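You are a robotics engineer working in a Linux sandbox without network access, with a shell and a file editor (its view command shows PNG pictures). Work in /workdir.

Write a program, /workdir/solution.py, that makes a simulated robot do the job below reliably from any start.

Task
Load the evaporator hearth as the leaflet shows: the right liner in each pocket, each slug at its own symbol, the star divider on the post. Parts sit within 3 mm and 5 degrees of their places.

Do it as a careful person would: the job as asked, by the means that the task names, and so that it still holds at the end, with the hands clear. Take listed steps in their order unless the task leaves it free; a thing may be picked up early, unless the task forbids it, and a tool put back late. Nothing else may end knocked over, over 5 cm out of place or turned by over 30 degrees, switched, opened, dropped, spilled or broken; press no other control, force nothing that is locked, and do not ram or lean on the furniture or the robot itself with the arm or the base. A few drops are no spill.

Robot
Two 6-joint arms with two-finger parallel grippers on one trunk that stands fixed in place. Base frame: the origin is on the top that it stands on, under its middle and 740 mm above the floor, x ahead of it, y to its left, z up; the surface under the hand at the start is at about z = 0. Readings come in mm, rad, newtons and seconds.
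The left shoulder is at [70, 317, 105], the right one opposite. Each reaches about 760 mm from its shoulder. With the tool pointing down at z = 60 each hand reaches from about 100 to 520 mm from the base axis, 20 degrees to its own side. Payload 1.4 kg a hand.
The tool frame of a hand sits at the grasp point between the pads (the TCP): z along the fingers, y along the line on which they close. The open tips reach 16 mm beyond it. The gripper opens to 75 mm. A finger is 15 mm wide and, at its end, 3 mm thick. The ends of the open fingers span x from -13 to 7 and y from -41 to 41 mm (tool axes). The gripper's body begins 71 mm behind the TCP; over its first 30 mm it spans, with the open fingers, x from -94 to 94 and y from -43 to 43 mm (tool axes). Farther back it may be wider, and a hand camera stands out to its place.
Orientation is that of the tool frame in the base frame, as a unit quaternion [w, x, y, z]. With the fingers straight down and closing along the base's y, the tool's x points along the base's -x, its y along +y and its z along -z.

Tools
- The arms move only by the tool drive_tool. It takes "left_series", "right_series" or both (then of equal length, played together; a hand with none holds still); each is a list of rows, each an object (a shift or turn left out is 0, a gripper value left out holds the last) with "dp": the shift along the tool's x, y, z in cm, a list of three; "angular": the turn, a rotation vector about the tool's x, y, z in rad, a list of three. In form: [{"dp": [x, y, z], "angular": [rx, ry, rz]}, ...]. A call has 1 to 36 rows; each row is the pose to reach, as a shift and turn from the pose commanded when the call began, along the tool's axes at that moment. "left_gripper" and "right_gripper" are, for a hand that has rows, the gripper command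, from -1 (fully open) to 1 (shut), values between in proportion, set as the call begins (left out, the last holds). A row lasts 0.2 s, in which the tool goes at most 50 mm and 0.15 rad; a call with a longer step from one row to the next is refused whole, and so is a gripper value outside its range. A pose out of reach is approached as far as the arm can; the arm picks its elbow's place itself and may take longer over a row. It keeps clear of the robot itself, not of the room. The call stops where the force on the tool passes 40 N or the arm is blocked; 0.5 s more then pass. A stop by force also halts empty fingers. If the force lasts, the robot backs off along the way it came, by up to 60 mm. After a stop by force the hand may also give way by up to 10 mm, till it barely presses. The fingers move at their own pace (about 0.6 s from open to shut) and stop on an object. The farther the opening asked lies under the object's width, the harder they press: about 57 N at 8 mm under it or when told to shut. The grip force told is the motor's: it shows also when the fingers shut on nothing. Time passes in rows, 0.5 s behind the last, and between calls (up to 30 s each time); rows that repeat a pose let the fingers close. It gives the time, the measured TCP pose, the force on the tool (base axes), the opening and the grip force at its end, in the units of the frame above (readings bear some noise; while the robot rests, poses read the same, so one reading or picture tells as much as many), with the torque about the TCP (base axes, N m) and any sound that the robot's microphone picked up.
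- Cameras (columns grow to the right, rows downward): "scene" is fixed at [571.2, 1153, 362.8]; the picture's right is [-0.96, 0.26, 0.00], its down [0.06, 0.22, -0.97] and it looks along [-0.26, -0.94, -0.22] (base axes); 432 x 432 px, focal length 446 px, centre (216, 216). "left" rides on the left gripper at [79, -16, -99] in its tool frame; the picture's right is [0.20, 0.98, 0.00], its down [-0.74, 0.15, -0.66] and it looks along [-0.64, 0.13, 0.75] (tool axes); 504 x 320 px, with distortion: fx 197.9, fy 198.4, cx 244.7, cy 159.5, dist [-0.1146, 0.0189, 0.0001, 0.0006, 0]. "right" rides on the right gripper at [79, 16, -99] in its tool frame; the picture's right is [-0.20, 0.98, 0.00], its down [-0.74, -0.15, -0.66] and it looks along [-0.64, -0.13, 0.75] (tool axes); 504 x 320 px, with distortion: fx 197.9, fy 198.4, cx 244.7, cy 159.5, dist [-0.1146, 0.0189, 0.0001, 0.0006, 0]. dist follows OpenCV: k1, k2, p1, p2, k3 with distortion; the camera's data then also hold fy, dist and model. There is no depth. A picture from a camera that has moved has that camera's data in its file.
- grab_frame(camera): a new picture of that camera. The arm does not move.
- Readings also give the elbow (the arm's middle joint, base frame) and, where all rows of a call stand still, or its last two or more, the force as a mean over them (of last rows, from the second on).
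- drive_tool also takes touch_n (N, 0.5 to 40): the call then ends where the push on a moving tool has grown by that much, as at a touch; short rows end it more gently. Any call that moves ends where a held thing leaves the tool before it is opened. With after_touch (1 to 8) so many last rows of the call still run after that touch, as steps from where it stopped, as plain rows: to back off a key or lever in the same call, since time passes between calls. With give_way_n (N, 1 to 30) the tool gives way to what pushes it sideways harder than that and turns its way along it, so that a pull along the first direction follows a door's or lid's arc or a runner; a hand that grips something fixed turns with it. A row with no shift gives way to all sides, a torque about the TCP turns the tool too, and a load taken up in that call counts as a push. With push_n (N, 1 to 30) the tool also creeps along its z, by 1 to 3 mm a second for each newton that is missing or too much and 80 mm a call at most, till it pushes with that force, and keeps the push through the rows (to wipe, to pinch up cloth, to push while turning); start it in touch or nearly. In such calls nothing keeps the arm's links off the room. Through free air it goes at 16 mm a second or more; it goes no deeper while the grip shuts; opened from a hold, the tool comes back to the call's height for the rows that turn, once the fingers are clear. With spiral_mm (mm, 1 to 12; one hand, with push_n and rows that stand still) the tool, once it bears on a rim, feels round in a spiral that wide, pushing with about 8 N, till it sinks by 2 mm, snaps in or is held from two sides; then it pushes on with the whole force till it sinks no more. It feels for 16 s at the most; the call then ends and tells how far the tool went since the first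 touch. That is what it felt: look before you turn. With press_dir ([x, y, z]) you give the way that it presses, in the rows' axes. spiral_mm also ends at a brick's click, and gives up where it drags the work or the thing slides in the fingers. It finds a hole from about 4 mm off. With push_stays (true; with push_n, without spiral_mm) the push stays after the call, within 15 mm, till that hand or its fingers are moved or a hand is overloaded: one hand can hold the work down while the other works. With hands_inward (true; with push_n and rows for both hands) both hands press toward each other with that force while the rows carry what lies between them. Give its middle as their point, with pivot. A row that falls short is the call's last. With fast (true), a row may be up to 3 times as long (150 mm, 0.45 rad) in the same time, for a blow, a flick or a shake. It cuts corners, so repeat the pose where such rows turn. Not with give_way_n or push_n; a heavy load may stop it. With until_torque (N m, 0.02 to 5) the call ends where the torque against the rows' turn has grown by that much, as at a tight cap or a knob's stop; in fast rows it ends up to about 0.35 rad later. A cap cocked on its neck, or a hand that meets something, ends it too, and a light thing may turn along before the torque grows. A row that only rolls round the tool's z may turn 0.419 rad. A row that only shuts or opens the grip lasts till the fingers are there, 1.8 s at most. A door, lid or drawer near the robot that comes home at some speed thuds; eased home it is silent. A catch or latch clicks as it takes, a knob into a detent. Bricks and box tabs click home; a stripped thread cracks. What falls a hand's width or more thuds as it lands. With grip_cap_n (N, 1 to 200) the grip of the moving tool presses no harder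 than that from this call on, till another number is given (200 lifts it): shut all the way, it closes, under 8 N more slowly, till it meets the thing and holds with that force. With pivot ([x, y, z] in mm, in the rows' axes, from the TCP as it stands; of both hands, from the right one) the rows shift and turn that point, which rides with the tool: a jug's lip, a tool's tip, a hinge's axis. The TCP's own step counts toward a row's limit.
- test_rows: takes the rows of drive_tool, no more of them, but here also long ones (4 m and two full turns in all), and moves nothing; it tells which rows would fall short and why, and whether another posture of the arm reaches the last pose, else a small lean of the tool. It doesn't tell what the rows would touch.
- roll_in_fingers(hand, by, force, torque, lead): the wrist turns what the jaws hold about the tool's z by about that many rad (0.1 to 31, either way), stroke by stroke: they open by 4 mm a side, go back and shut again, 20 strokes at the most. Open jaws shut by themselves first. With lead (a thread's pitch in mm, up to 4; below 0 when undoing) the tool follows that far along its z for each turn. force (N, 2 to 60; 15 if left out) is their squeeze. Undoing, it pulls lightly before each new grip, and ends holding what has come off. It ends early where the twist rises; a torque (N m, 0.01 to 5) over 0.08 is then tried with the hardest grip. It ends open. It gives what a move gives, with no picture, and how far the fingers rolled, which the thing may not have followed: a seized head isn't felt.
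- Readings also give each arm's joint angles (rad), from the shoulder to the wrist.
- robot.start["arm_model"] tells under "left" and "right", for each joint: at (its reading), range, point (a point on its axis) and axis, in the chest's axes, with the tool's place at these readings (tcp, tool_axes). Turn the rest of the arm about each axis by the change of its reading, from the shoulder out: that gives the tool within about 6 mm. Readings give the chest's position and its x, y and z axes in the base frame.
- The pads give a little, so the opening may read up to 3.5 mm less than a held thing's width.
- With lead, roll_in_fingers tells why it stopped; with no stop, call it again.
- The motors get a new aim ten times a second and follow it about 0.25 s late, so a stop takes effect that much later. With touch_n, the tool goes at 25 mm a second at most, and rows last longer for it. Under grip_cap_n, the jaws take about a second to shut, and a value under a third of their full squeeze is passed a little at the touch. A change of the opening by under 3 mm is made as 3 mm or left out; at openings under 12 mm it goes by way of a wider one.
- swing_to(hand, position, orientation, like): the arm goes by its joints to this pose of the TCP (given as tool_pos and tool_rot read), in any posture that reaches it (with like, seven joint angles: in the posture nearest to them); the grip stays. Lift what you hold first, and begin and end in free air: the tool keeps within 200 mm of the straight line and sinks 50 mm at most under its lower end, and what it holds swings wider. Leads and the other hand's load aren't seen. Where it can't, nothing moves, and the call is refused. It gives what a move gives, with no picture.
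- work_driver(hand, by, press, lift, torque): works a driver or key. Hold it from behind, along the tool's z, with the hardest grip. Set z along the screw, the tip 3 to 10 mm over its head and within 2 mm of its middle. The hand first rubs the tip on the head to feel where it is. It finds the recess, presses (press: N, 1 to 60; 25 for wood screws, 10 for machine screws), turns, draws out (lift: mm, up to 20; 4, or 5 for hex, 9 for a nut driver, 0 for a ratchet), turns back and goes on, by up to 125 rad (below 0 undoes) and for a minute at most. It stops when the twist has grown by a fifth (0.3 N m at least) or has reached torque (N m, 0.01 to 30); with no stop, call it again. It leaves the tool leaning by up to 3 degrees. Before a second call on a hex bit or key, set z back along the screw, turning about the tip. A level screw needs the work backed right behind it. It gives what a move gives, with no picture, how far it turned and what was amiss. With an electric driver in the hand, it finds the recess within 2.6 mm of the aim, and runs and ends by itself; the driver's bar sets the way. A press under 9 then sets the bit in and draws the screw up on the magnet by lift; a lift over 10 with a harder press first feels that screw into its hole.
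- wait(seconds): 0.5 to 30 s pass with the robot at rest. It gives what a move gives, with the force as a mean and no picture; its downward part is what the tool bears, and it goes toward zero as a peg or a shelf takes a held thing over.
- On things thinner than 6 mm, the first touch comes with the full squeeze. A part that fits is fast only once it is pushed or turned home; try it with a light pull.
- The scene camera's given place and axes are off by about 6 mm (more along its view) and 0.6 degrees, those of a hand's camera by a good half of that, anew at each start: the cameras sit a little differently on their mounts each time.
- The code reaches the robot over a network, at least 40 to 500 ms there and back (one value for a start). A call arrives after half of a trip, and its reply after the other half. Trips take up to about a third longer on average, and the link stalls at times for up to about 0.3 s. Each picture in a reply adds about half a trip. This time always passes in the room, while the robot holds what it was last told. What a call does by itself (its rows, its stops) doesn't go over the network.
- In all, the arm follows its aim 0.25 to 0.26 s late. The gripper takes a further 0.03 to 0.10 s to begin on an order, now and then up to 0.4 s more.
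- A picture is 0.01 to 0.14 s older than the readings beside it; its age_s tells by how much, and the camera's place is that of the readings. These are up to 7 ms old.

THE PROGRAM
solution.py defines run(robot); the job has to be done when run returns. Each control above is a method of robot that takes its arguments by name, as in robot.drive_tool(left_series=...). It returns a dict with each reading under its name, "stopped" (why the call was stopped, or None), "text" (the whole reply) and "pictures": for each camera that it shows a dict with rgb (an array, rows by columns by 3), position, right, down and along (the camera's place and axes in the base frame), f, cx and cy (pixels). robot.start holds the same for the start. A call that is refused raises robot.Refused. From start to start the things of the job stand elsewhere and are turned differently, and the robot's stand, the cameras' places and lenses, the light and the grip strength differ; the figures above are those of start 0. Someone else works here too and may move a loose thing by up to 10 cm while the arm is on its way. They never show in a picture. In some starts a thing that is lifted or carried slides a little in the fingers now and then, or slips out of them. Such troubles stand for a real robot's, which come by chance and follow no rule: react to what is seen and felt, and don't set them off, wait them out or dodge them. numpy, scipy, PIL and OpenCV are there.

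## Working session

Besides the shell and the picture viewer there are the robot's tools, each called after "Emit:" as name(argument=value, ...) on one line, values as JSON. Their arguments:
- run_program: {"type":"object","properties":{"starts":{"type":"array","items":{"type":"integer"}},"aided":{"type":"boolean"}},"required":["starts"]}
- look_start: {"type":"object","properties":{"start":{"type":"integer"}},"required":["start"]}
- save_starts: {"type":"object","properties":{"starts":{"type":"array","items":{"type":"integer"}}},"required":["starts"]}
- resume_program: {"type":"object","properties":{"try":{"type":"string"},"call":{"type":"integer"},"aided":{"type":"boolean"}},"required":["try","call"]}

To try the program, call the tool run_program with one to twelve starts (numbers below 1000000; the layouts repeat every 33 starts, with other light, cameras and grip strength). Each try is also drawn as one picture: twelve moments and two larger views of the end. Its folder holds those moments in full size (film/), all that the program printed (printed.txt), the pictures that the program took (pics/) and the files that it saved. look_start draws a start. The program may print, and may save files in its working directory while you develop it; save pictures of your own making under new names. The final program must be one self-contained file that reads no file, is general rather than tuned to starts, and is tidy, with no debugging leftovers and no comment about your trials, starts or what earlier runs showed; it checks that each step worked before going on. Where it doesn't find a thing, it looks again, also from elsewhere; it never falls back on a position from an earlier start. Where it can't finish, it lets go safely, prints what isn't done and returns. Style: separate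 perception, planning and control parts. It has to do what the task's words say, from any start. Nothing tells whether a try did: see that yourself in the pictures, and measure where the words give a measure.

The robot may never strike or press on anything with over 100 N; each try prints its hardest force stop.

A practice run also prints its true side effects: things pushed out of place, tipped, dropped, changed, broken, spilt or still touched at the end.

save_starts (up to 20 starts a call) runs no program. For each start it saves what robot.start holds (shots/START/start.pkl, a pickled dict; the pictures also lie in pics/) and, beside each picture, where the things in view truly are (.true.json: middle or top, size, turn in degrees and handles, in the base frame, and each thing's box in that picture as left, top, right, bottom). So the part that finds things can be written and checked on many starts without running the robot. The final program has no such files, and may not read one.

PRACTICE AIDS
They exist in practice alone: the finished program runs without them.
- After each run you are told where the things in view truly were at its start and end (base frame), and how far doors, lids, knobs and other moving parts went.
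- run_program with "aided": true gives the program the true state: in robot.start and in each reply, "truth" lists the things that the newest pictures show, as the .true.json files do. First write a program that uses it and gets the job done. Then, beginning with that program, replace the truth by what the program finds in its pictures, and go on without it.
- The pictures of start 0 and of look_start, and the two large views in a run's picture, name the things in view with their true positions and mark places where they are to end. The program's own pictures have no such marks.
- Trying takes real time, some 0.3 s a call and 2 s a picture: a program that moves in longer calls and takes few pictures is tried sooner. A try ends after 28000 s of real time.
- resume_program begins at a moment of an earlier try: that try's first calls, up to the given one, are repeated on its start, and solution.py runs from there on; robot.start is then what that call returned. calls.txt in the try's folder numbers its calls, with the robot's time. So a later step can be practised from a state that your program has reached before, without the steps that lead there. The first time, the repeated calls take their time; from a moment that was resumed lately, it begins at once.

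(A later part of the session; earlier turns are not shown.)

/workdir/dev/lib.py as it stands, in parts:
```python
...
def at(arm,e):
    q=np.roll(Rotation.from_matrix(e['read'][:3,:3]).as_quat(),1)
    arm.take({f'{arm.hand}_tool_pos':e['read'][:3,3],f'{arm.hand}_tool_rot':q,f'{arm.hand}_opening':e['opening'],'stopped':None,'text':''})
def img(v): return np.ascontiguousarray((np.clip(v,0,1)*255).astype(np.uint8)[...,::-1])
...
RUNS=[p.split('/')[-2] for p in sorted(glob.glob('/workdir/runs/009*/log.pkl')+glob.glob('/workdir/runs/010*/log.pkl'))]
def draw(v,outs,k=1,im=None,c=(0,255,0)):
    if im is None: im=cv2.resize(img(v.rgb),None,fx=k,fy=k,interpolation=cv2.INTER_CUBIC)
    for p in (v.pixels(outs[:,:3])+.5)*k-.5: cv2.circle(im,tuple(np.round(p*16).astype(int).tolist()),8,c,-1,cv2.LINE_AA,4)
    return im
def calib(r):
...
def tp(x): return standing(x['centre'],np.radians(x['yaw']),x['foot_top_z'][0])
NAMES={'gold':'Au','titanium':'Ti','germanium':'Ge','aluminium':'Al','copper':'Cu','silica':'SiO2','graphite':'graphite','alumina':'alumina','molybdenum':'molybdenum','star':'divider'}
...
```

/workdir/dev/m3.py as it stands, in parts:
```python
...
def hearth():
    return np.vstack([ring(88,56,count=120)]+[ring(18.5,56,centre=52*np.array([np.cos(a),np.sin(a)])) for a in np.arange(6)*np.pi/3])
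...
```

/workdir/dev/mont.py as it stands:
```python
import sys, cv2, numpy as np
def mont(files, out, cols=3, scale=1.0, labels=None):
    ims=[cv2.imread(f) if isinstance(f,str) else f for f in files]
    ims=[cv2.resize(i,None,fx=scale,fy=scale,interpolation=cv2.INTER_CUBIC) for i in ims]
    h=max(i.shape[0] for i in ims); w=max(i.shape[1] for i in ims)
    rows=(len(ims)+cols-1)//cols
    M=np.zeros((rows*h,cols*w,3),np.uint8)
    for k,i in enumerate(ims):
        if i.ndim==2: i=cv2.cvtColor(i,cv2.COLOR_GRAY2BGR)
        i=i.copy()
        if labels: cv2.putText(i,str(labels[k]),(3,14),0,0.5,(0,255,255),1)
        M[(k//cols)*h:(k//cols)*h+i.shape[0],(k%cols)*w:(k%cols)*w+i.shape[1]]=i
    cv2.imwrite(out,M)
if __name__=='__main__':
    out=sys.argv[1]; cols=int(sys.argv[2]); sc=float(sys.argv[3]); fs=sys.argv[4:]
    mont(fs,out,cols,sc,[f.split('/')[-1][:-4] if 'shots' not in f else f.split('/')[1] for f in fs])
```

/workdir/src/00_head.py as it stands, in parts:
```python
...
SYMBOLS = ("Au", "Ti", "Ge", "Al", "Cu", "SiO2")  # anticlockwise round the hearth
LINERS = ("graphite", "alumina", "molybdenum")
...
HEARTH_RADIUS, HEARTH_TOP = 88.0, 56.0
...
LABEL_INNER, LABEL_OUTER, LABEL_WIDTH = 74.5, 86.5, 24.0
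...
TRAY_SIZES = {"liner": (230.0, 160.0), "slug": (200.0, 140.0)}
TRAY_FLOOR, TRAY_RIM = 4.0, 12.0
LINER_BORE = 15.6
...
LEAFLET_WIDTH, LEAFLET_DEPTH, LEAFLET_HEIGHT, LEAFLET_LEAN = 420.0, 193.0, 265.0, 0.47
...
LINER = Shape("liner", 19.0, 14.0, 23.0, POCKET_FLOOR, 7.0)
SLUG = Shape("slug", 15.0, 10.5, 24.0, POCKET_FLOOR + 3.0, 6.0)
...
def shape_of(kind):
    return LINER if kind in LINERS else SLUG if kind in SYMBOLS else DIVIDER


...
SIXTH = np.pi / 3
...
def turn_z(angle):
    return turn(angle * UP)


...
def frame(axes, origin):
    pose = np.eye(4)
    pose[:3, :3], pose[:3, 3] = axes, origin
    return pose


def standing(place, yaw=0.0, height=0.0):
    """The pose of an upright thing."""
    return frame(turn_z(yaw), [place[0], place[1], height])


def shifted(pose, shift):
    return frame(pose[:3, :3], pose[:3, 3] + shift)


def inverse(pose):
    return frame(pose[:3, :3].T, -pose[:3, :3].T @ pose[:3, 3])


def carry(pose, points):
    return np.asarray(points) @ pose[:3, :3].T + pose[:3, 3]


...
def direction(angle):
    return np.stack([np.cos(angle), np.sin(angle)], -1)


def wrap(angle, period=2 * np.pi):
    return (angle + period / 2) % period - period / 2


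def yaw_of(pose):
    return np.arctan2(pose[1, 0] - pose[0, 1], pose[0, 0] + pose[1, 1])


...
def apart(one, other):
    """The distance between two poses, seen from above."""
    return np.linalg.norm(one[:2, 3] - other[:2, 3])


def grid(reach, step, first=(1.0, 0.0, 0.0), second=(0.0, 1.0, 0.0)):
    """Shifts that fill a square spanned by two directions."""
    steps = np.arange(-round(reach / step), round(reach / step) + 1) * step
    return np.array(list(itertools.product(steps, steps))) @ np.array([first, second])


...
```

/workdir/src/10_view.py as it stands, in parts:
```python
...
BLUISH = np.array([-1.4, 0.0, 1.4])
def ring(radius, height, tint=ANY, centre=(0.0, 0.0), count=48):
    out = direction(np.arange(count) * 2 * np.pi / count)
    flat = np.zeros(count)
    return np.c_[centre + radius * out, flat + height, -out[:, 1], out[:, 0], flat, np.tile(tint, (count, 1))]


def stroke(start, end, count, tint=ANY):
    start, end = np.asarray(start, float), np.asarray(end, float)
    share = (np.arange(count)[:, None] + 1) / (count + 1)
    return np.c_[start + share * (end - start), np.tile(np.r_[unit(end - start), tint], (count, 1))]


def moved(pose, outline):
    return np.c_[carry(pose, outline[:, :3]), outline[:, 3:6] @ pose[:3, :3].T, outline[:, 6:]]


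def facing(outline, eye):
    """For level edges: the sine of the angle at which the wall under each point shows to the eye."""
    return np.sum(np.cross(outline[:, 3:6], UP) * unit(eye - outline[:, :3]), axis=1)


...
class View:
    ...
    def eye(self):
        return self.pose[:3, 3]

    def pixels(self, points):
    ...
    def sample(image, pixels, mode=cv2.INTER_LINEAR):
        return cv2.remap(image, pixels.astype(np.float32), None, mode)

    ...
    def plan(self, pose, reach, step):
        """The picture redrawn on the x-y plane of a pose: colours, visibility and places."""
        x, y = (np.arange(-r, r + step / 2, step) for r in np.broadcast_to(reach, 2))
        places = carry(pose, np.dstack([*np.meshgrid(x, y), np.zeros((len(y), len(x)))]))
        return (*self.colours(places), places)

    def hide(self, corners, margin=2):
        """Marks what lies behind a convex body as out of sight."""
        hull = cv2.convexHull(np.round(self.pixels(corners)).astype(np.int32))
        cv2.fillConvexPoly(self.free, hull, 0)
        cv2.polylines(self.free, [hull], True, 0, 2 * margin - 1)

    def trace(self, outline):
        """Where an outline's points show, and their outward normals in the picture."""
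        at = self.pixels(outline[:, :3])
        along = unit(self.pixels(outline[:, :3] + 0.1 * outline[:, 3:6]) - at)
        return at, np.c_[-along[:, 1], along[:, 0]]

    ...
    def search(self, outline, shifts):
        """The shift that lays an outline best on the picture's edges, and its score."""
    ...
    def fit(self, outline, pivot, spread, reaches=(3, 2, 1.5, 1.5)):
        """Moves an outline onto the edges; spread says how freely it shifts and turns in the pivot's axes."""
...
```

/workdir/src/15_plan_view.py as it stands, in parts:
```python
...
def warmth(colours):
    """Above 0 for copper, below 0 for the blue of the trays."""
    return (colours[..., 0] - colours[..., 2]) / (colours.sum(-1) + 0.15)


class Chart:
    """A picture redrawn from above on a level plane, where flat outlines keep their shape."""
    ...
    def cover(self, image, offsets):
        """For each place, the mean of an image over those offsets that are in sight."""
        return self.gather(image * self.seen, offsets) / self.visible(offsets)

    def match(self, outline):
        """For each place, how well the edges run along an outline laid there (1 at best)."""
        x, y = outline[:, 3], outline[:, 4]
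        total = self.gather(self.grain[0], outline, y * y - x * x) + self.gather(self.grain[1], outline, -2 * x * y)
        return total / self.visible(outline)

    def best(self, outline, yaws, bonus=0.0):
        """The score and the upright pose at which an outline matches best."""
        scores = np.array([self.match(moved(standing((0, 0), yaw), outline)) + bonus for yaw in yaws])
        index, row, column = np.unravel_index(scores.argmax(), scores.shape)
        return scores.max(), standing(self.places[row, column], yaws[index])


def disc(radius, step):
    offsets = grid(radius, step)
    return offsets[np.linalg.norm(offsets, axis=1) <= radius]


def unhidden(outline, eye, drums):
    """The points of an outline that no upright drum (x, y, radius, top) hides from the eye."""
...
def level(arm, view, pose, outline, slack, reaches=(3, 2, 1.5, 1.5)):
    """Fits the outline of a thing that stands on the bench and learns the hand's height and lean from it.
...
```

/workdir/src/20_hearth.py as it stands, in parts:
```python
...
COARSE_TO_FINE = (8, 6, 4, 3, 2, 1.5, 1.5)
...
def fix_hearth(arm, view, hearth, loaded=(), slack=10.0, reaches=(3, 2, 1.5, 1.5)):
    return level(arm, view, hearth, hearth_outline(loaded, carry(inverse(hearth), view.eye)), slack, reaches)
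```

```bash
cd /workdir && cat >> src/20_hearth.py <<'EOF'
TEXT_BOXES = {"Au": (1.82, 1.0), "Ti": (1.13, 1.0), "Ge": (1.8, 1.0), "Al": (1.3, 1.0), "Cu": (1.8, 1.0), "SiO2": (2.16, 0.74)}
TEXT_STEP = 0.5


def lettering(symbol, size, shape):
    """A symbol in light on dark, in the middle of a patch whose rows run upward; size is that of a capital."""
    canvas = cv2.putText(np.zeros((120, 320), np.uint8), symbol, (15, 95), cv2.FONT_HERSHEY_SIMPLEX, 3, 255, 12)
    left, top, width, height = cv2.boundingRect(canvas)
    across, up = np.array(TEXT_BOXES[symbol]) * size / TEXT_STEP / (width, height)
    mapping = np.array([[across, 0, (shape[1] - 1) / 2 - across * (left + width / 2)],
                        [0, -up, (shape[0] - 1) / 2 + up * (top + height / 2)]])
    return cv2.warpAffine(cv2.GaussianBlur(canvas.astype(np.float32), (0, 0), 5), mapping, shape[::-1])


def read_labels(view, hearth):
    """The hearth's pose, turned so that its pockets bear the right symbols; None if the labels are unclear."""
    likeness = np.zeros((6, 6))
    for slot in range(6):
        label = hearth @ standing((LABEL_INNER + LABEL_OUTER) / 2 * direction(slot * SIXTH), slot * SIXTH + np.pi / 2, HEARTH_TOP)
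        colours, seen, _ = view.plan(label, (11.5, 5.5), TEXT_STEP)
        if seen.all():
            ink = 1 - colours[..., 0]
            for index, symbol in enumerate(SYMBOLS):
                sign = lettering(symbol, 9.5, (ink.shape[0] - 4, ink.shape[1] - 4))
                likeness[slot, index] = max(cv2.matchTemplate(ink, np.rot90(sign, k).copy(), cv2.TM_CCOEFF_NORMED).max()
                                            for k in (0, 2))
    scores = np.array([np.trace(np.roll(likeness, -first, axis=0)) for first in range(6)])
    read_labels.scores = scores
    if np.diff(np.sort(scores))[-1] < 0.5:
        return None
    return hearth @ standing((0, 0), scores.argmax() * SIXTH)


EOF
cat > src/22_around.py <<'EOF'
# ======================================================================================
# Perception: the trays and the leaflet's stand
# ======================================================================================


def tray_outline(name, eye=None):
    """A tray's silhouette in its own frame: its rim, or its foot where the wall shows to the eye."""
    corners = np.c_[np.array([[1, 1], [-1, 1], [-1, -1], [1, -1], [1, 1]]) * TRAY_SIZES[name] / 2, [TRAY_RIM] * 5]
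    outline = np.vstack([stroke(start, end, 36, BLUISH)[2:-2] for start, end in zip(corners, corners[1:])])
    if eye is not None:
        outline[facing(outline, eye) > 0, 2] = 0.0
    return outline


def spot_tray(view, name, middle, reach, others=()):
    """The score and the rough pose of the best blue rectangle of a tray's size, away from the other trays."""
    chart = Chart(view, middle, TRAY_RIM, reach, 4.0)
    blue = np.clip(-warmth(chart.colours) / 0.04 - 1, 0, 1)
    bonus = np.minimum(2 * chart.cover(blue, disc(64, 4.0)), 1) - chart.cover(blue, ring(160, 0)) - 1
    for other in others:
        bonus -= np.linalg.norm(chart.places - other[:3, 3], axis=2) < 140
    return chart.best(tray_outline(name), np.arange(45) * np.pi / 45, bonus)


def fix_tray(arm, view, name, tray, drums, slack=10.0, reaches=(3, 2, 1.5, 1.5)):
    outline = unhidden(moved(tray, tray_outline(name, carry(inverse(tray), view.eye))), view.eye, drums)
    return level(arm, view, tray, moved(inverse(tray), outline), slack, reaches)


def leaflet_pattern():
    """Points on and before the leaflet in its frame, with how warm and how bright each of them is."""
    panels = [(x, y, 1.0 if (x, y) in ((-153, 208), (51, 78), (153, 78)) else 0.4)
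              for x in (-153, -51, 51, 153) for y in (78, 208)]
    marks = [(x + dx, y + dy, depth, 1 - 0.5 * depth) for x, y, depth in panels
             for dx, dy in 22 * direction(np.arange(6) * SIXTH)]
    marks += [(x, y, 0, 1) for x in (-202, -102, 0, 102, 205) for y in (45, 80, 115, 175, 210)]
    marks += [(x, y, 0, 1) for x in np.linspace(-200, 200, 13) for y in (8, 148)]
    x, y, warm, bright = np.array(marks).T
    sheet = np.c_[x, y * np.sin(LEAFLET_LEAN) - LEAFLET_DEPTH / 2, y * np.cos(LEAFLET_LEAN), warm, bright]
    bench = [(x, -LEAFLET_DEPTH / 2 - 12, 0, 0, 0.5) for x in np.linspace(-200, 200, 13)]
    bench += [(x, -LEAFLET_DEPTH / 2 + y, 0, 0, 0.5) for x in (-225, 225) for y in (0, 20, 40)]
    return np.vstack([sheet, bench])


def find_leaflet(views, hearth):
    """The pose of the leaflet's stand, which faces the hearth; None if it isn't seen."""
    pattern = leaflet_pattern()
    images = []
    for view in views:
        view.hide(moved(hearth, ring(HEARTH_RADIUS + 5, HEARTH_TOP))[:, :3])
        smooth = cv2.GaussianBlur(view.rgb, (0, 0), 2.5)
        images.append(np.dstack([warmth(smooth), smooth.mean(2), view.free]).astype(np.float32))

    def likeness(stands):
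        cos, sin = direction(stands[:, 2]).T[:, :, None]
        x, y, z = pattern[:, :3].T
        points = np.stack([stands[:, :1] + cos * x - sin * y, stands[:, 1:2] + sin * x + cos * y, z + 0 * cos], -1)
        total = np.zeros(len(stands))
        for view, image in zip(views, images):
            found = view.sample(image, view.pixels(points), cv2.INTER_NEAREST)
            seen = found[..., 2:]
            a, b = (seen * (v - (v * seen).sum(1, keepdims=True) / (seen.sum(1, keepdims=True) + 1e-6))
                    for v in (found[..., :2], pattern[None, :, 3:]))
            agreement = (a * b).sum(1) / np.sqrt(((a * a).sum(1) + 0.03) * ((b * b).sum(1) + 0.5))
            total += agreement.mean(1) * seen.mean((1, 2))
        return total

    stands = np.array([[*(hearth[:2, 3] + distance * direction(bearing)), bearing - np.pi / 2 + skew]
                       for bearing in np.arange(0, 2 * np.pi, 0.07) for distance in range(180, 420, 20)
                       for skew in np.arange(-0.6, 0.61, 0.12)])
    nudges = np.array(list(itertools.product(np.linspace(-1, 1, 7), repeat=3))) * [20, 20, 0.1]
    for kept, scale in ((5, 1.0), (1, 0.4)):
        stands = (stands[np.argsort(-likeness(stands))[:kept], None] + scale * nudges).reshape(-1, 3)
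    scores = likeness(stands)
    find_leaflet.score = scores.max()
    return standing(stands[scores.argmax()], stands[scores.argmax(), 2]) if scores.max() > 0.6 else None


EOF
cat > /tmp/t.py <<'EOF'
exec(open('/workdir/dev/lib.py').read())
ims=[]
def err(p,t,per=2*np.pi): return np.r_[p[:2,3]-t[:2,3],np.degrees(wrap(yaw_of(p)-yaw_of(t),per))].round(0)
for r in RUNS:
    d,L,H,T=calib(r); V=[]
    for e in d['log'][:3]: at(L,e); V.append(L.view(e['pic']))
    t0=time.time(); lf=find_leaflet(V,H); t1=time.time()
    print(r,'leaf',round(find_leaflet.score,2),None if lf is None else err(lf,tp(T['leaflet'])),round(t1-t0,1),end=' ')
    trays={}
    for n in TRAY_SIZES:
        res=[spot_tray(v,n,(300,200),460) for v in V]; s,p=max(res,key=lambda x:x[0]); trays[n]=p
        print(n,np.array([x[0] for x in res]),err(p,tp(T[n+' tray']),np.pi),end=' ')
    print(round(time.time()-t1,1))
    for e in d['log'][3:]:
        at(L,e); v=L.view(e['pic']); n=e['tag']
        if n=='hearth':
            H2=fix_hearth(L,v,H,slack=25,reaches=COARSE_TO_FINE[2:])
            if H2 is not None: H3=read_labels(v,H2); print('    labels',read_labels.scores,H3 is not None and np.degrees(yaw_of(H3)).round())
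        if n in trays:
            p=fix_tray(L,v,n,trays[n],[(*H[:2,3],88,56)],30,COARSE_TO_FINE[1:])
            if p is None: print('   fail',n); continue
            trays[n]=p; print('   ',n,err(p,tp(T[n+' tray']),np.pi),round(level.fit.quality,2),np.degrees(L.lean[:2]),round(L.rise,1),L.doubt*[1,57,57])
            if r in RUNS[6:7]: ims.append(draw(v,moved(p,tray_outline(n,carry(inverse(p),v.eye))),2)[:400,150:900])
sheet(ims,'view/a.png',2)
EOF
python3 /tmp/t.py
```

```text
009_start0 leaf 1.34 [ -6. -24.  -2.] 1.4 liner [0.87 0.85 0.62] [-7. -6. -3.] slug [0.6  0.67 0.75] [ -3. -12.  -2.] 2.2
    liner [ 4.  2. -2.] 0.71 [-1.    2.24] -3.2 [0.49 0.59 0.2 ]
    liner [ 3. -1. -2.] 0.74 [-0.96  2.35] -3.1 [0.29 0.41 0.23]
    labels [2.03 1.73 4.43 1.71 2.66 1.75] 133.0
    slug [ -4. -10.  -2.] 0.83 [0.56 2.23] -1.8 [0.59 0.47 0.33]
010_start39 leaf 1.58 [10.  2.  1.] 1.4 liner [0.88 0.42 0.68] [4. 9. 0.] slug [0.72 0.56 0.83] [ -4. -15.   0.] 2.2
    liner [-0.  4.  3.] 0.81 [2.01 2.3 ] -1.3 [0.69 0.42 0.42]
    liner [0. 6. 3.] 0.8 [1.85 2.28] -1.0 [0.3  0.28 0.3 ]
    labels [1.42 1.51 1.29 3.74 1.36 1.77] -178.0
    slug [-10.  -7.   3.] 0.81 [3.27 2.  ] -2.1 [0.57 0.41 0.48]
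    slug [-10.  -8.   2.] 0.81 [3.3  2.13] -1.3 [0.28 0.28 0.36]
010_start41 leaf 1.38 [ 1.  1. -2.] 1.4 liner [0.9  0.92 0.83] [-2.  4. -3.] slug [0.68 0.59 0.86] [7. 7. 0.] 2.2
    liner [ 0. -2. -1.] 0.77 [-1.61 -2.83] 2.8 [1.03 0.28 0.51]
    liner [-1.  1. -1.] 0.77 [-1.45 -2.49] 1.5 [0.41 0.24 0.32]
010_start43 leaf 1.44 [  6. -13.   1.] 1.5 liner [0.89 0.94 0.57] [12. -5.  0.] slug [0.55 0.58 0.63] [ -1. -15.  -1.] 2.3
    liner [-1.  3. -2.] 0.67 [-2.45  0.99] 0.0 [1.11 0.47 0.77]
    liner [-0.  2. -2.] 0.67 [-2.54  1.21] -0.1 [0.4  0.39 0.45]
    labels [2.49 1.98 4.41 1.88 2.32 1.71] 132.0
    slug [ 5. -6. -3.] 0.75 [-1.94  0.32] -2.3 [0.42 0.46 0.6 ]
    slug [ 5. -5. -2.] 0.79 [-1.9   0.66] -1.7 [0.25 0.29 0.42]
010_start45 leaf 1.3 [ 4. -8.  2.] 1.6 liner [0.76 0.86 0.68] [ 1. -8.  0.] slug [0.6  0.77 0.87] [-11. -21.   2.] 2.2
    liner [1. 5. 1.] 0.72 [0.63 4.77] -2.3 [0.97 0.3  0.5 ]
    liner [2. 2. 1.] 0.78 [0.69 4.74] -2.7 [0.37 0.24 0.31]
    labels [1.59 1.33 3.6  1.24 2.15 1.3 ] 135.0
    slug [-10. -15.   1.] 0.84 [0.79 3.9 ] 0.2 [0.58 0.56 0.34]
    slug [-11. -16.   1.] 0.83 [0.85 4.  ] 0.8 [0.31 0.37 0.23]
010_start52 leaf 1.54 [  6. -21.  -4.] 1.5 liner [0.84 0.82 0.6 ] [ 9. -4. -5.] slug [0.58 0.81 0.87] [ -8. -18.  -4.] 2.3
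    liner [-6.  7. -4.] 0.68 [-1.08  3.3 ] -2.6 [0.93 0.35 0.63]
    liner [-8.  8. -5.] 0.73 [-0.78  3.01] -1.4 [0.28 0.25 0.43]
    slug [ -4. -14.  -4.] 0.73 [0.84 2.18] -3.2 [0.65 0.61 0.34]
    slug [ -3. -15.  -4.] 0.78 [0.85 2.61] -2.8 [0.3  0.38 0.23]
010_start55 leaf 1.69 [6. 7. 1.] 1.5 liner [0.91 0.93 0.75] [-4.  5.  3.] slug [0.57 0.6  0.73] [-5. -7.  2.] 2.1
    liner [2. 5. 2.] 0.73 [1.43 1.63] -0.8 [1.15 0.23 0.52]
    liner [1. 3. 2.] 0.74 [1.47 1.9 ] -1.7 [0.45 0.19 0.32]
    labels [2.64 2.09 5.34 2.13 2.79 2.03] 137.0
    slug [-6. -5.  3.] 0.78 [1.97 1.23] -1.2 [0.38 0.49 0.5 ]
    slug [-6. -5.  3.] 0.83 [1.81 1.5 ] -0.5 [0.22 0.32 0.33]
010_start58 leaf 1.53 [ 2. -5. -0.] 1.4 liner [0.92 0.94 0.72] [ 5. -4. -1.] slug [0.56 0.61 0.75] [  0. -10.  -1.] 2.8
    liner [-1.  5. -1.] 0.67 [-0.6   1.62] -0.4 [1.13 0.37 0.71]
    liner [-1.  4. -1.] 0.64 [-0.68  1.83] -0.8 [0.42 0.33 0.42]
    labels [2.75 2.33 5.24 2.4  2.9  2.21] 134.0
    slug [-3. -7. -1.] 0.73 [-0.29  1.32] -2.9 [0.61 0.48 0.41]
    slug [-1. -8. -1.] 0.73 [-0.32  1.35] -2.3 [0.3  0.35 0.29]
010_start59 leaf 1.55 [18. 23.  3.] 1.8 liner [0.9  0.93 0.79] [-17.  15.   1.] slug [0.7  0.61 0.87] [20. 12.  5.] 2.3
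    liner [-2.  3.  3.] 0.75 [-1.96 -2.33] 3.1 [0.96 0.25 0.49]
    liner [-1.  0.  3.] 0.74 [-2.19 -2.25] 1.4 [0.38 0.25 0.34]
    labels [2.78 2.25 5.29 2.28 2.96 2.21] 138.0
    slug [8. 6. 3.] 0.77 [-1.24 -2.48] -5.6 [0.44 0.45 0.3 ]
    slug [8. 7. 3.] 0.79 [-1.3  -2.07] -5.8 [0.23 0.31 0.25]
010_start63 leaf 1.59 [ 5.  5. -2.] 1.4 liner [0.83 0.88 0.74] [-7.  1. -1.] slug [0.59 0.75 0.82] [-7.  8.  4.] 2.1
    liner [4. 2. 2.] 0.76 [ 3.67 -2.89] 3.6 [0.67 0.68 0.44]
    liner [5. 2. 1.] 0.69 [ 3.72 -2.89] 4.9 [0.33 0.45 0.3 ]
    labels [2.77 2.3  5.19 2.31 2.84 2.22] 137.0
    slug [-1. 11.  2.] 0.84 [ 4.3  -3.26] -1.6 [0.3  0.44 0.43]
    slug [-2. 12.  2.] 0.84 [ 4.37 -2.82] -1.7 [0.28 0.32 0.32]
010_start64 leaf 1.44 [  5. -14.  -2.] 1.4 liner [0.92 0.95 0.66] [ 9. -8.  0.] slug [0.58 0.7  0.84] [ -1. -11.  -2.] 2.1
    liner [-1.  1. -2.] 0.69 [-2.57  1.95] 0.1 [1.   0.29 0.6 ]
    liner [ 0. -0. -2.] 0.73 [-2.43  1.95] -0.1 [0.4  0.24 0.35]
    labels [2.14 1.65 3.45 1.44 2.19 1.54] 132.0
    slug [ 1. -8. -3.] 0.74 [-2.14  1.19] -1.1 [0.37 0.45 0.54]
    slug [ 1. -8. -3.] 0.8 [-2.21  1.65] -1.1 [0.21 0.32 0.37]
```

View /workdir/view/a.png

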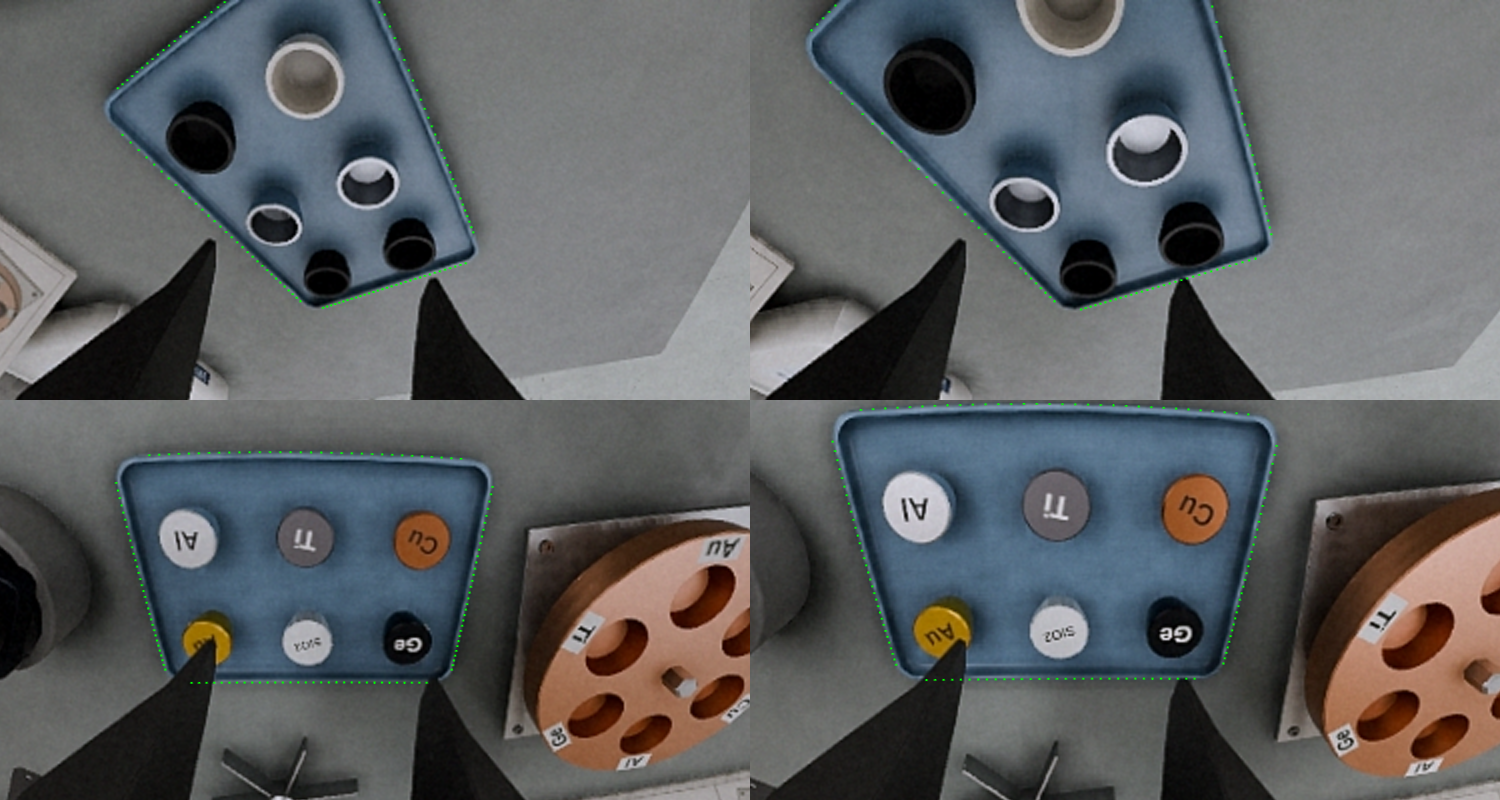

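```bash
cd /workdir && cat > src/24_parts.py <<'EOF'
# ======================================================================================
# Perception: liners, slugs and the divider
# ======================================================================================

COLLAR = 7.0  # liners and slugs are straight this far below their top, and taper from there


def silhouette(rings, eye):
    """The outline of the convex body that is spanned by level rings (radius, height)."""
    points = np.vstack([ring(radius, height)[:, :3] for radius, height in rings])
    flat = (points[:, :2] - eye[:2]) / (eye[2] - points[:, 2:])
    hull = points[cv2.convexHull(flat.astype(np.float32), returnPoints=False)[:, 0]]
    return np.vstack([stroke(a, b, max(1, int(np.linalg.norm(b - a) / 3))) for a, b in zip(hull, np.roll(hull, -1, 0))])


def cup_outline(shape, eye):
    """A liner's or a slug's edges in its own frame."""
    top = ring(shape.radius, shape.height) if shape is LINER else ring(shape.radius - 0.4, shape.height - 0.4)
    body = silhouette([(shape.foot, 0.0), (shape.radius, shape.height - COLLAR), (top[0, 0], top[0, 2])], eye)
    return np.vstack([body, top[facing(top, eye) > 0]] + [ring(LINER_BORE, shape.height)] * (shape is LINER))


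def fix_cup(view, shape, pose, slack):
    """The quality of fit and the pose of an upright liner or slug near a given pose."""
    for reach in (slack, 0.0):
        outline = moved(pose, cup_outline(shape, carry(inverse(pose), view.eye)))
        pose = shifted(pose, view.search(outline, grid(reach, 1.0))[0])
    fit = view.fit(outline, pose, [3, 3, 1e-3, 1e-5, 1e-5, 1e-5], (2, 1.5, 1.5))
    return view.search(moved(fit.motion, outline), np.zeros((1, 3)))[1], fit.motion @ pose


def spot_cups(view, shape, middle, reach, floor):
    """The poses of the liners or slugs that stand on a floor of a given height."""
    chart = Chart(view, middle, floor + shape.height, reach, 1.5)
    scores = chart.match(ring(shape.radius, 0.0, count=96))
    peaks = (scores == cv2.dilate(scores, np.ones((15, 15)))) & (scores > 0.3)
    fits = [fix_cup(view, shape, standing(place, 0.0, floor), 8.0) for place in chart.places[peaks]]
    found = []
    for quality, pose in sorted(fits, key=lambda fit: -fit[0]):
        if quality > 0.2 and all(apart(pose, other) > 1.8 * shape.radius for _, other in found):
            found.append((quality, pose))
    return found


EOF
cat > /tmp/t.py <<'EOF'
exec(open('/workdir/dev/lib.py').read())
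ims=[]; D=[]
for r in RUNS:
    d,L,H,T=calib(r)
    for e in d['log'][3:]:
        at(L,e); v=L.view(e['pic']); n=e['tag']
        if n in TRAY_SIZES:
            p=fix_tray(L,v,n,tp(T[n+' tray']),[(*H[:2,3],88,56)],30,COARSE_TO_FINE[1:])
            M=p@inverse(tp(T[n+' tray'])); sh=LINER if n=='liner' else SLUG
            tr=[(NAMES[x['name'].split()[0]],M@tp(x)) for x in T.values() if x['name'].endswith(n)]
            t0=time.time(); F=spot_cups(v,sh,p[:2,3],220,4); s=''
            for q,f in F:
                k,t=min(tr,key=lambda a:apart(a[1],f))
                if apart(t,f)<15:
                    u=turn_z(-L.chain.bearing(f[:3,3]))@(f[:3,3]-t[:3,3]); s+=f' {k[:3]} {q:.2f} {u[0]:.1f},{u[1]:.1f};'; D.append((r,k,v,f))
                else: s+=f' X{q:.2f}'+('h' if apart(f,H)<130 else '')
            print(r[-2:],s)
pickle.dump([(r,k,v.plan(shifted(f,[0,0,shape_of(k).height]),20,.5),v.eye-f[:3,3]) for r,k,v,f in D],open('/tmp/D.pkl','wb'))
rows=[]
for kind in LINERS+SYMBOLS:
    a=[img(v.plan(shifted(f,[0,0,shape_of(k).height]),21,.6)[0][::-1]) for r,k,v,f in D if k==kind]; a=a[::max(1,len(a)//21)][:21]
    rows+=a+[a[0]*0]*(21-len(a))
sheet(rows,'view/a.png',21)
EOF
python3 /tmp/t.py
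```

```text
t0  alu 0.83 -2.3,-0.8; gra 0.78 -2.2,-0.9; mol 0.75 -2.2,-0.6; gra 0.75 -1.0,-0.6; mol 0.73 -1.9,-0.7; gra 0.73 -2.2,0.7; X0.40 X0.38 X0.37 X0.35 X0.34 X0.34 X0.33 X0.30 X0.25 X0.23
t0  alu 0.84 -2.0,-0.6; gra 0.76 -1.7,0.8; gra 0.76 -0.6,-0.4; gra 0.75 -1.2,-0.7; mol 0.71 -1.4,-0.5; mol 0.70 -1.9,-0.3; X0.36 X0.36 X0.35 X0.35 X0.33 X0.29 X0.27 X0.26 X0.23 X0.20
t0  Au 0.82 -0.6,-0.2; Cu 0.82 -0.7,-0.5; Ge 0.79 -0.3,-0.3; Al 0.78 -0.7,0.2; SiO 0.78 -0.4,-0.3; Ti 0.68 2.7,-0.4; X0.42h X0.39h X0.37h X0.37h X0.35 X0.34 X0.33h X0.32h X0.32 X0.31h X0.30 X0.29 X0.28 X0.27h X0.27 X0.26h X0.26h X0.24h X0.24 X0.24 X0.22 X0.22
39  alu 0.89 0.1,0.0; gra 0.80 0.6,-0.6; gra 0.80 -0.3,-0.8; gra 0.79 0.3,-0.1; mol 0.79 1.4,-0.1; mol 0.71 0.5,-0.6; X0.38 X0.35 X0.34 X0.34h X0.33 X0.33h X0.30 X0.30 X0.23 X0.22h
39  alu 0.84 0.3,0.0; gra 0.80 0.5,-0.3; gra 0.79 -0.2,-0.7; mol 0.79 1.2,-0.0; gra 0.77 0.4,-0.2; mol 0.66 0.5,-0.6; X0.48 X0.38h X0.38 X0.32 X0.32 X0.29 X0.21
39  Cu 0.84 0.2,1.1; SiO 0.81 -1.6,-0.5; Ge 0.81 0.3,0.0; Au 0.78 -1.6,-0.4; Ti 0.69 1.2,0.6; Al 0.58 -0.9,-0.1; X0.52h X0.35 X0.34 X0.32 X0.32 X0.30 X0.27 X0.27 X0.27h X0.26h X0.26h X0.26h X0.25h X0.25 X0.24 X0.24 X0.24 X0.23 X0.22 X0.21 X0.20
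39  Ge 0.83 0.1,-0.1; Cu 0.80 -0.7,1.0; SiO 0.80 -1.9,-0.5; Au 0.78 -1.7,-0.2; Ti 0.74 0.5,-1.7; Al 0.68 -0.7,0.3; X0.35 X0.35 X0.34 X0.32 X0.32 X0.31 X0.31h X0.31 X0.30 X0.29 X0.27h X0.25h X0.23 X0.23 X0.22 X0.22
41  alu 0.86 0.6,0.3; gra 0.82 -0.3,0.1; gra 0.77 0.3,-0.8; gra 0.75 -0.4,-0.5; mol 0.74 0.8,-0.5; mol 0.64 0.5,0.4; X0.42 X0.40 X0.40 X0.34 X0.34 X0.34 X0.33 X0.31 X0.26 X0.26
41  gra 0.79 1.3,-1.0; gra 0.78 -0.0,0.1; gra 0.77 0.2,-0.8; alu 0.72 1.5,0.4; mol 0.71 1.1,-0.8; mol 0.65 1.1,0.3; X0.37 X0.36 X0.35 X0.35 X0.34 X0.33 X0.29 X0.28
43  alu 0.87 -0.7,-1.3; gra 0.76 -1.2,-1.2; gra 0.75 -1.2,-1.2; mol 0.70 -1.1,-1.4; gra 0.69 -1.7,-1.3; mol 0.68 -1.0,-1.3; X0.36 X0.36 X0.32 X0.31 X0.22
43  alu 0.81 -0.4,-1.4; gra 0.75 -1.1,-1.3; gra 0.73 -1.6,-1.2; gra 0.70 -0.8,-1.3; mol 0.67 -0.8,-1.5; mol 0.65 -0.7,-1.3; X0.32 X0.32 X0.27 X0.24 X0.23
43  Al 0.86 -0.6,-0.7; Au 0.80 -1.0,-0.5; Cu 0.79 -1.1,-0.5; SiO 0.74 -1.9,-0.9; Ge 0.71 -1.7,-0.0; Ti 0.62 0.8,0.4; X0.49 X0.37h X0.36h X0.36 X0.36 X0.35 X0.34h X0.32h X0.32 X0.30 X0.28 X0.28 X0.27 X0.25 X0.25 X0.23 X0.23 X0.23h X0.23 X0.23h X0.22 X0.22h X0.21 X0.20
43  Al 0.87 -0.1,-0.7; Cu 0.78 -0.3,-0.6; Au 0.78 -0.5,-0.3; SiO 0.78 -1.3,-0.8; Ge 0.70 -1.2,-0.3; Ti 0.65 0.9,0.2; X0.40 X0.40h X0.39 X0.39h X0.38 X0.37 X0.37h X0.33 X0.33 X0.32h X0.31 X0.29h X0.28 X0.27 X0.26 X0.25 X0.25h X0.24 X0.24 X0.22h X0.22 X0.22h X0.21h X0.20
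45  alu 0.88 -0.1,-0.6; gra 0.79 -0.7,-0.3; gra 0.79 -1.1,-1.1; gra 0.75 -0.7,-1.0; mol 0.71 -0.2,-0.6; mol 0.66 0.3,-1.0; X0.46 X0.45 X0.44h X0.42 X0.42 X0.40 X0.38 X0.35 X0.35 X0.33 X0.32 X0.31 X0.29 X0.29 X0.27 X0.25h X0.21 X0.20
45  alu 0.80 0.5,0.1; gra 0.80 -0.2,0.0; gra 0.76 -0.1,-0.5; mol 0.72 0.1,-0.1; gra 0.70 -0.6,-0.5; mol 0.65 0.8,-0.4; X0.45 X0.43 X0.40 X0.40 X0.36 X0.36 X0.35 X0.32 X0.32 X0.32h X0.31 X0.31 X0.31 X0.28 X0.22
45  Cu 0.82 1.5,0.6; Al 0.80 -0.9,0.7; Ge 0.77 0.5,-0.6; SiO 0.75 -0.9,-0.1; Au 0.72 -0.9,-0.7; Ti 0.68 1.7,0.6; X0.41 X0.41h X0.38 X0.37 X0.35h X0.35 X0.35h X0.35h X0.34 X0.34 X0.32 X0.31h X0.31h X0.30h X0.29 X0.28 X0.27 X0.27h X0.25 X0.25 X0.24 X0.24 X0.24 X0.23 X0.22 X0.21h X0.20h
45  Cu 0.82 0.6,0.9; Al 0.81 -0.8,1.2; Ge 0.77 0.6,-0.2; SiO 0.76 -0.8,0.1; Au 0.74 -0.8,-0.2; Ti 0.70 1.6,1.1; X0.45 X0.43 X0.35h X0.33 X0.32 X0.31h X0.31 X0.31h X0.31h X0.29 X0.28 X0.27h X0.26 X0.25h X0.24 X0.24 X0.24 X0.23 X0.22h X0.22h X0.22 X0.21
52  alu 0.87 0.4,-1.1; gra 0.76 0.4,-0.5; gra 0.74 -1.3,-0.1; mol 0.69 -0.6,-0.7; gra 0.69 -0.2,-0.8; mol 0.63 -0.4,-0.2; X0.45 X0.40 X0.39 X0.37 X0.34 X0.34 X0.33 X0.32 X0.29 X0.27 X0.27 X0.24
52  alu 0.83 0.5,-0.7; mol 0.79 -0.3,-0.3; gra 0.76 0.4,-0.1; gra 0.74 -1.1,-0.0; gra 0.74 -0.1,-0.7; mol 0.67 0.1,-0.1; X0.43 X0.41 X0.37 X0.34 X0.31 X0.29 X0.27 X0.27 X0.24
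52  Cu 0.80 0.4,-0.4; Al 0.72 -0.5,-0.1; Ge 0.71 -0.4,-1.0; SiO 0.71 -1.1,-0.6; Au 0.69 -0.5,-0.8; Ti 0.59 2.3,0.3; X0.49h X0.36 X0.33 X0.32 X0.31h X0.29h X0.28h X0.28 X0.25 X0.24 X0.24 X0.21 X0.20
52  Cu 0.82 0.9,-0.1; SiO 0.79 -0.7,-0.4; Al 0.76 -0.8,0.6; Ge 0.73 -0.1,-0.7; Ti 0.72 1.9,0.6; Au 0.70 -0.3,-0.4; X0.42 X0.35 X0.32 X0.32h X0.32 X0.29h X0.27 X0.24
55  alu 0.85 -0.1,-0.3; gra 0.79 -0.3,-0.5; gra 0.77 -0.7,0.6; mol 0.75 0.6,0.4; gra 0.71 -1.0,0.5; mol 0.71 -0.7,-0.2; X0.32 X0.30 X0.27 X0.27 X0.23 X0.22h
55  gra 0.77 -0.0,0.6; alu 0.77 1.4,-0.0; gra 0.77 0.3,0.5; gra 0.75 0.7,-0.2; mol 0.73 1.3,0.5; mol 0.63 0.3,-0.0; X0.40 X0.31 X0.30 X0.28
55  Cu 0.81 0.1,-1.0; Al 0.80 -1.1,0.2; Au 0.78 -1.0,-0.4; SiO 0.73 -0.7,-0.5; Ge 0.73 -0.5,-1.2; Ti 0.69 1.0,-0.1; X0.42h X0.40 X0.36h X0.36 X0.36 X0.35 X0.35 X0.33 X0.33h X0.33h X0.31h X0.31h X0.30h X0.27 X0.26 X0.26 X0.24 X0.24h X0.24h X0.24h X0.24 X0.23h X0.21 X0.21 X0.21
55  Al 0.82 -0.3,0.3; Cu 0.81 1.2,-0.1; Au 0.78 -0.7,-0.1; SiO 0.77 -0.2,-0.3; Ti 0.76 1.4,-0.4; Ge 0.76 -0.1,-1.2; X0.50 X0.45 X0.45 X0.44 X0.37h X0.37 X0.36h X0.34h X0.33h X0.33 X0.33 X0.33 X0.32 X0.29h X0.29 X0.29h X0.28 X0.28 X0.28 X0.27h X0.26h X0.25 X0.24h X0.24 X0.24 X0.23 X0.23 X0.22h X0.22 X0.21h X0.21 X0.21h
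58  alu 0.86 -0.1,-0.6; gra 0.76 0.2,-0.5; gra 0.76 -0.9,-0.8; gra 0.69 0.0,-0.8; mol 0.64 -0.7,-0.8; mol 0.61 -0.2,-0.8; X0.36 X0.36 X0.32 X0.28 X0.26 X0.24 X0.23
58  gra 0.78 0.3,-0.7; alu 0.75 0.1,-0.6; gra 0.71 -0.4,-1.2; gra 0.71 -0.7,-0.8; mol 0.64 0.1,-0.7; mol 0.62 -0.3,-1.1; X0.34 X0.34 X0.33 X0.26 X0.22
58  Cu 0.81 0.5,-0.6; Au 0.79 -0.0,-0.9; SiO 0.76 -1.6,-0.6; Ge 0.76 -0.1,-0.5; Al 0.71 0.5,-1.3; Ti 0.61 2.2,-0.4; X0.49 X0.38h X0.37h X0.32 X0.32h X0.30h X0.30h X0.29 X0.27 X0.27 X0.27h X0.24h X0.23 X0.22
58  Cu 0.80 -0.2,-0.3; Au 0.78 -0.4,-0.7; Al 0.77 -0.9,-1.0; Ge 0.75 0.0,-0.4; SiO 0.75 -1.7,-0.8; Ti 0.63 1.7,0.1; X0.38h X0.36h X0.31h X0.31 X0.30 X0.29h X0.26 X0.26 X0.25h X0.24h X0.24h X0.23 X0.23 X0.22 X0.20
59  alu 0.87 0.0,1.2; gra 0.82 -0.1,0.2; gra 0.77 0.3,0.4; gra 0.72 0.3,0.5; mol 0.71 -0.3,0.5; mol 0.61 0.9,0.4; X0.39 X0.37 X0.36 X0.35 X0.35 X0.33 X0.33 X0.32 X0.31h X0.30 X0.24
59  gra 0.78 0.5,-0.1; gra 0.77 -0.0,-0.2; alu 0.77 0.5,0.6; gra 0.76 0.4,-0.1; mol 0.73 1.0,-0.2; mol 0.67 0.1,-0.1; X0.41 X0.38 X0.34 X0.33 X0.32 X0.29 X0.27 X0.21
59  Cu 0.79 -0.5,-0.2; SiO 0.78 -1.2,0.0; Au 0.78 -0.6,-0.5; Al 0.77 -1.9,-0.5; Ge 0.75 -1.2,0.4; Ti 0.64 -2.3,0.1; X0.57h X0.51 X0.37 X0.36 X0.35 X0.34h X0.34 X0.34h X0.32h X0.31h X0.31h X0.31 X0.30 X0.28 X0.28 X0.27 X0.25h X0.24 X0.23 X0.22 X0.22 X0.22 X0.21 X0.21 X0.20
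59  Al 0.80 -1.5,0.0; Cu 0.80 0.1,0.2; Au 0.80 -0.6,-0.2; Ge 0.77 -0.6,0.6; SiO 0.76 -1.2,0.3; Ti 0.58 0.8,0.7; X0.40 X0.38 X0.35h X0.35 X0.34 X0.33 X0.33 X0.33h X0.32 X0.32h X0.32h X0.32h X0.31 X0.30 X0.29 X0.28 X0.28 X0.27h X0.27 X0.26 X0.25h X0.24 X0.23 X0.23 X0.23 X0.22 X0.21 X0.20
63  alu 0.85 -1.2,-0.5; gra 0.82 -2.1,-0.1; gra 0.76 -1.3,-0.4; gra 0.75 -0.8,-1.0; mol 0.75 -2.0,-0.4; mol 0.72 -1.4,-0.9; X0.43 X0.39 X0.36 X0.33 X0.33 X0.32 X0.28 X0.28 X0.23
63  alu 0.79 -1.1,-0.6; gra 0.77 -2.2,-0.2; gra 0.76 -1.3,-0.5; gra 0.74 -1.1,-1.1; mol 0.72 -1.8,-0.4; mol 0.72 -1.5,-1.2; X0.40 X0.39 X0.38 X0.38 X0.36 X0.33 X0.33 X0.30 X0.27 X0.21
63  Al 0.85 -0.9,0.0; Au 0.81 -1.9,0.2; Cu 0.80 -1.1,0.1; Ge 0.77 -0.9,-0.3; SiO 0.77 -1.1,-0.0; Ti 0.68 0.9,0.8; X0.46 X0.45 X0.42 X0.40 X0.38h X0.37 X0.37 X0.37 X0.36 X0.35 X0.35h X0.34h X0.34h X0.34h X0.33 X0.32 X0.30h X0.29 X0.28 X0.28 X0.27 X0.27 X0.26 X0.25h X0.24 X0.24 X0.22h X0.22 X0.22 X0.21 X0.21
63  Al 0.87 -0.0,-0.1; Au 0.82 -1.2,0.3; Cu 0.80 -0.4,0.2; Ge 0.78 -0.3,-0.4; SiO 0.77 -0.3,0.0; Ti 0.69 1.5,1.2; X0.48 X0.41h X0.41 X0.38h X0.38 X0.36 X0.33 X0.33h X0.33h X0.31 X0.31 X0.31h X0.30 X0.30h X0.29 X0.29 X0.27 X0.27 X0.27h X0.27h X0.22 X0.22h X0.21 X0.21
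64  alu 0.86 0.5,0.7; gra 0.78 -0.3,-0.6; gra 0.76 -0.1,-0.5; gra 0.71 0.3,-0.8; mol 0.66 0.0,-0.5; mol 0.63 0.1,-0.5; X0.38 X0.35 X0.35 X0.31 X0.29 X0.28 X0.27 X0.23
64  gra 0.78 0.2,-0.6; alu 0.76 0.7,0.9; gra 0.74 -0.2,-0.4; gra 0.74 0.2,-0.9; mol 0.68 0.4,-0.4; mol 0.68 0.2,-0.7; X0.36 X0.35 X0.35 X0.34 X0.32 X0.30 X0.29 X0.28 X0.22
64  Al 0.84 -0.7,0.2; Cu 0.80 0.0,0.1; Au 0.78 -1.4,0.7; Ge 0.74 -0.9,-0.1; SiO 0.73 -1.1,0.0; Ti 0.64 0.3,0.2; X0.48h X0.40h X0.40h X0.38h X0.38 X0.38 X0.37 X0.36h X0.34 X0.32 X0.31h X0.31 X0.31 X0.30 X0.30h X0.28h X0.27 X0.26h X0.25h X0.23 X0.22 X0.22 X0.21 X0.20h
64  Al 0.86 -0.1,0.4; Cu 0.80 0.8,0.5; SiO 0.80 -0.4,0.0; Au 0.77 -0.9,1.2; Ge 0.74 -0.7,-0.2; Ti 0.69 1.0,0.9; X0.46 X0.45 X0.38h X0.37 X0.36 X0.35h X0.35h X0.35 X0.35h X0.33h X0.32 X0.32h X0.31h X0.30h X0.30 X0.30 X0.30h X0.30h X0.29 X0.28h X0.28 X0.28h X0.28 X0.26 X0.26 X0.26 X0.25 X0.25 X0.24 X0.24 X0.20h
```

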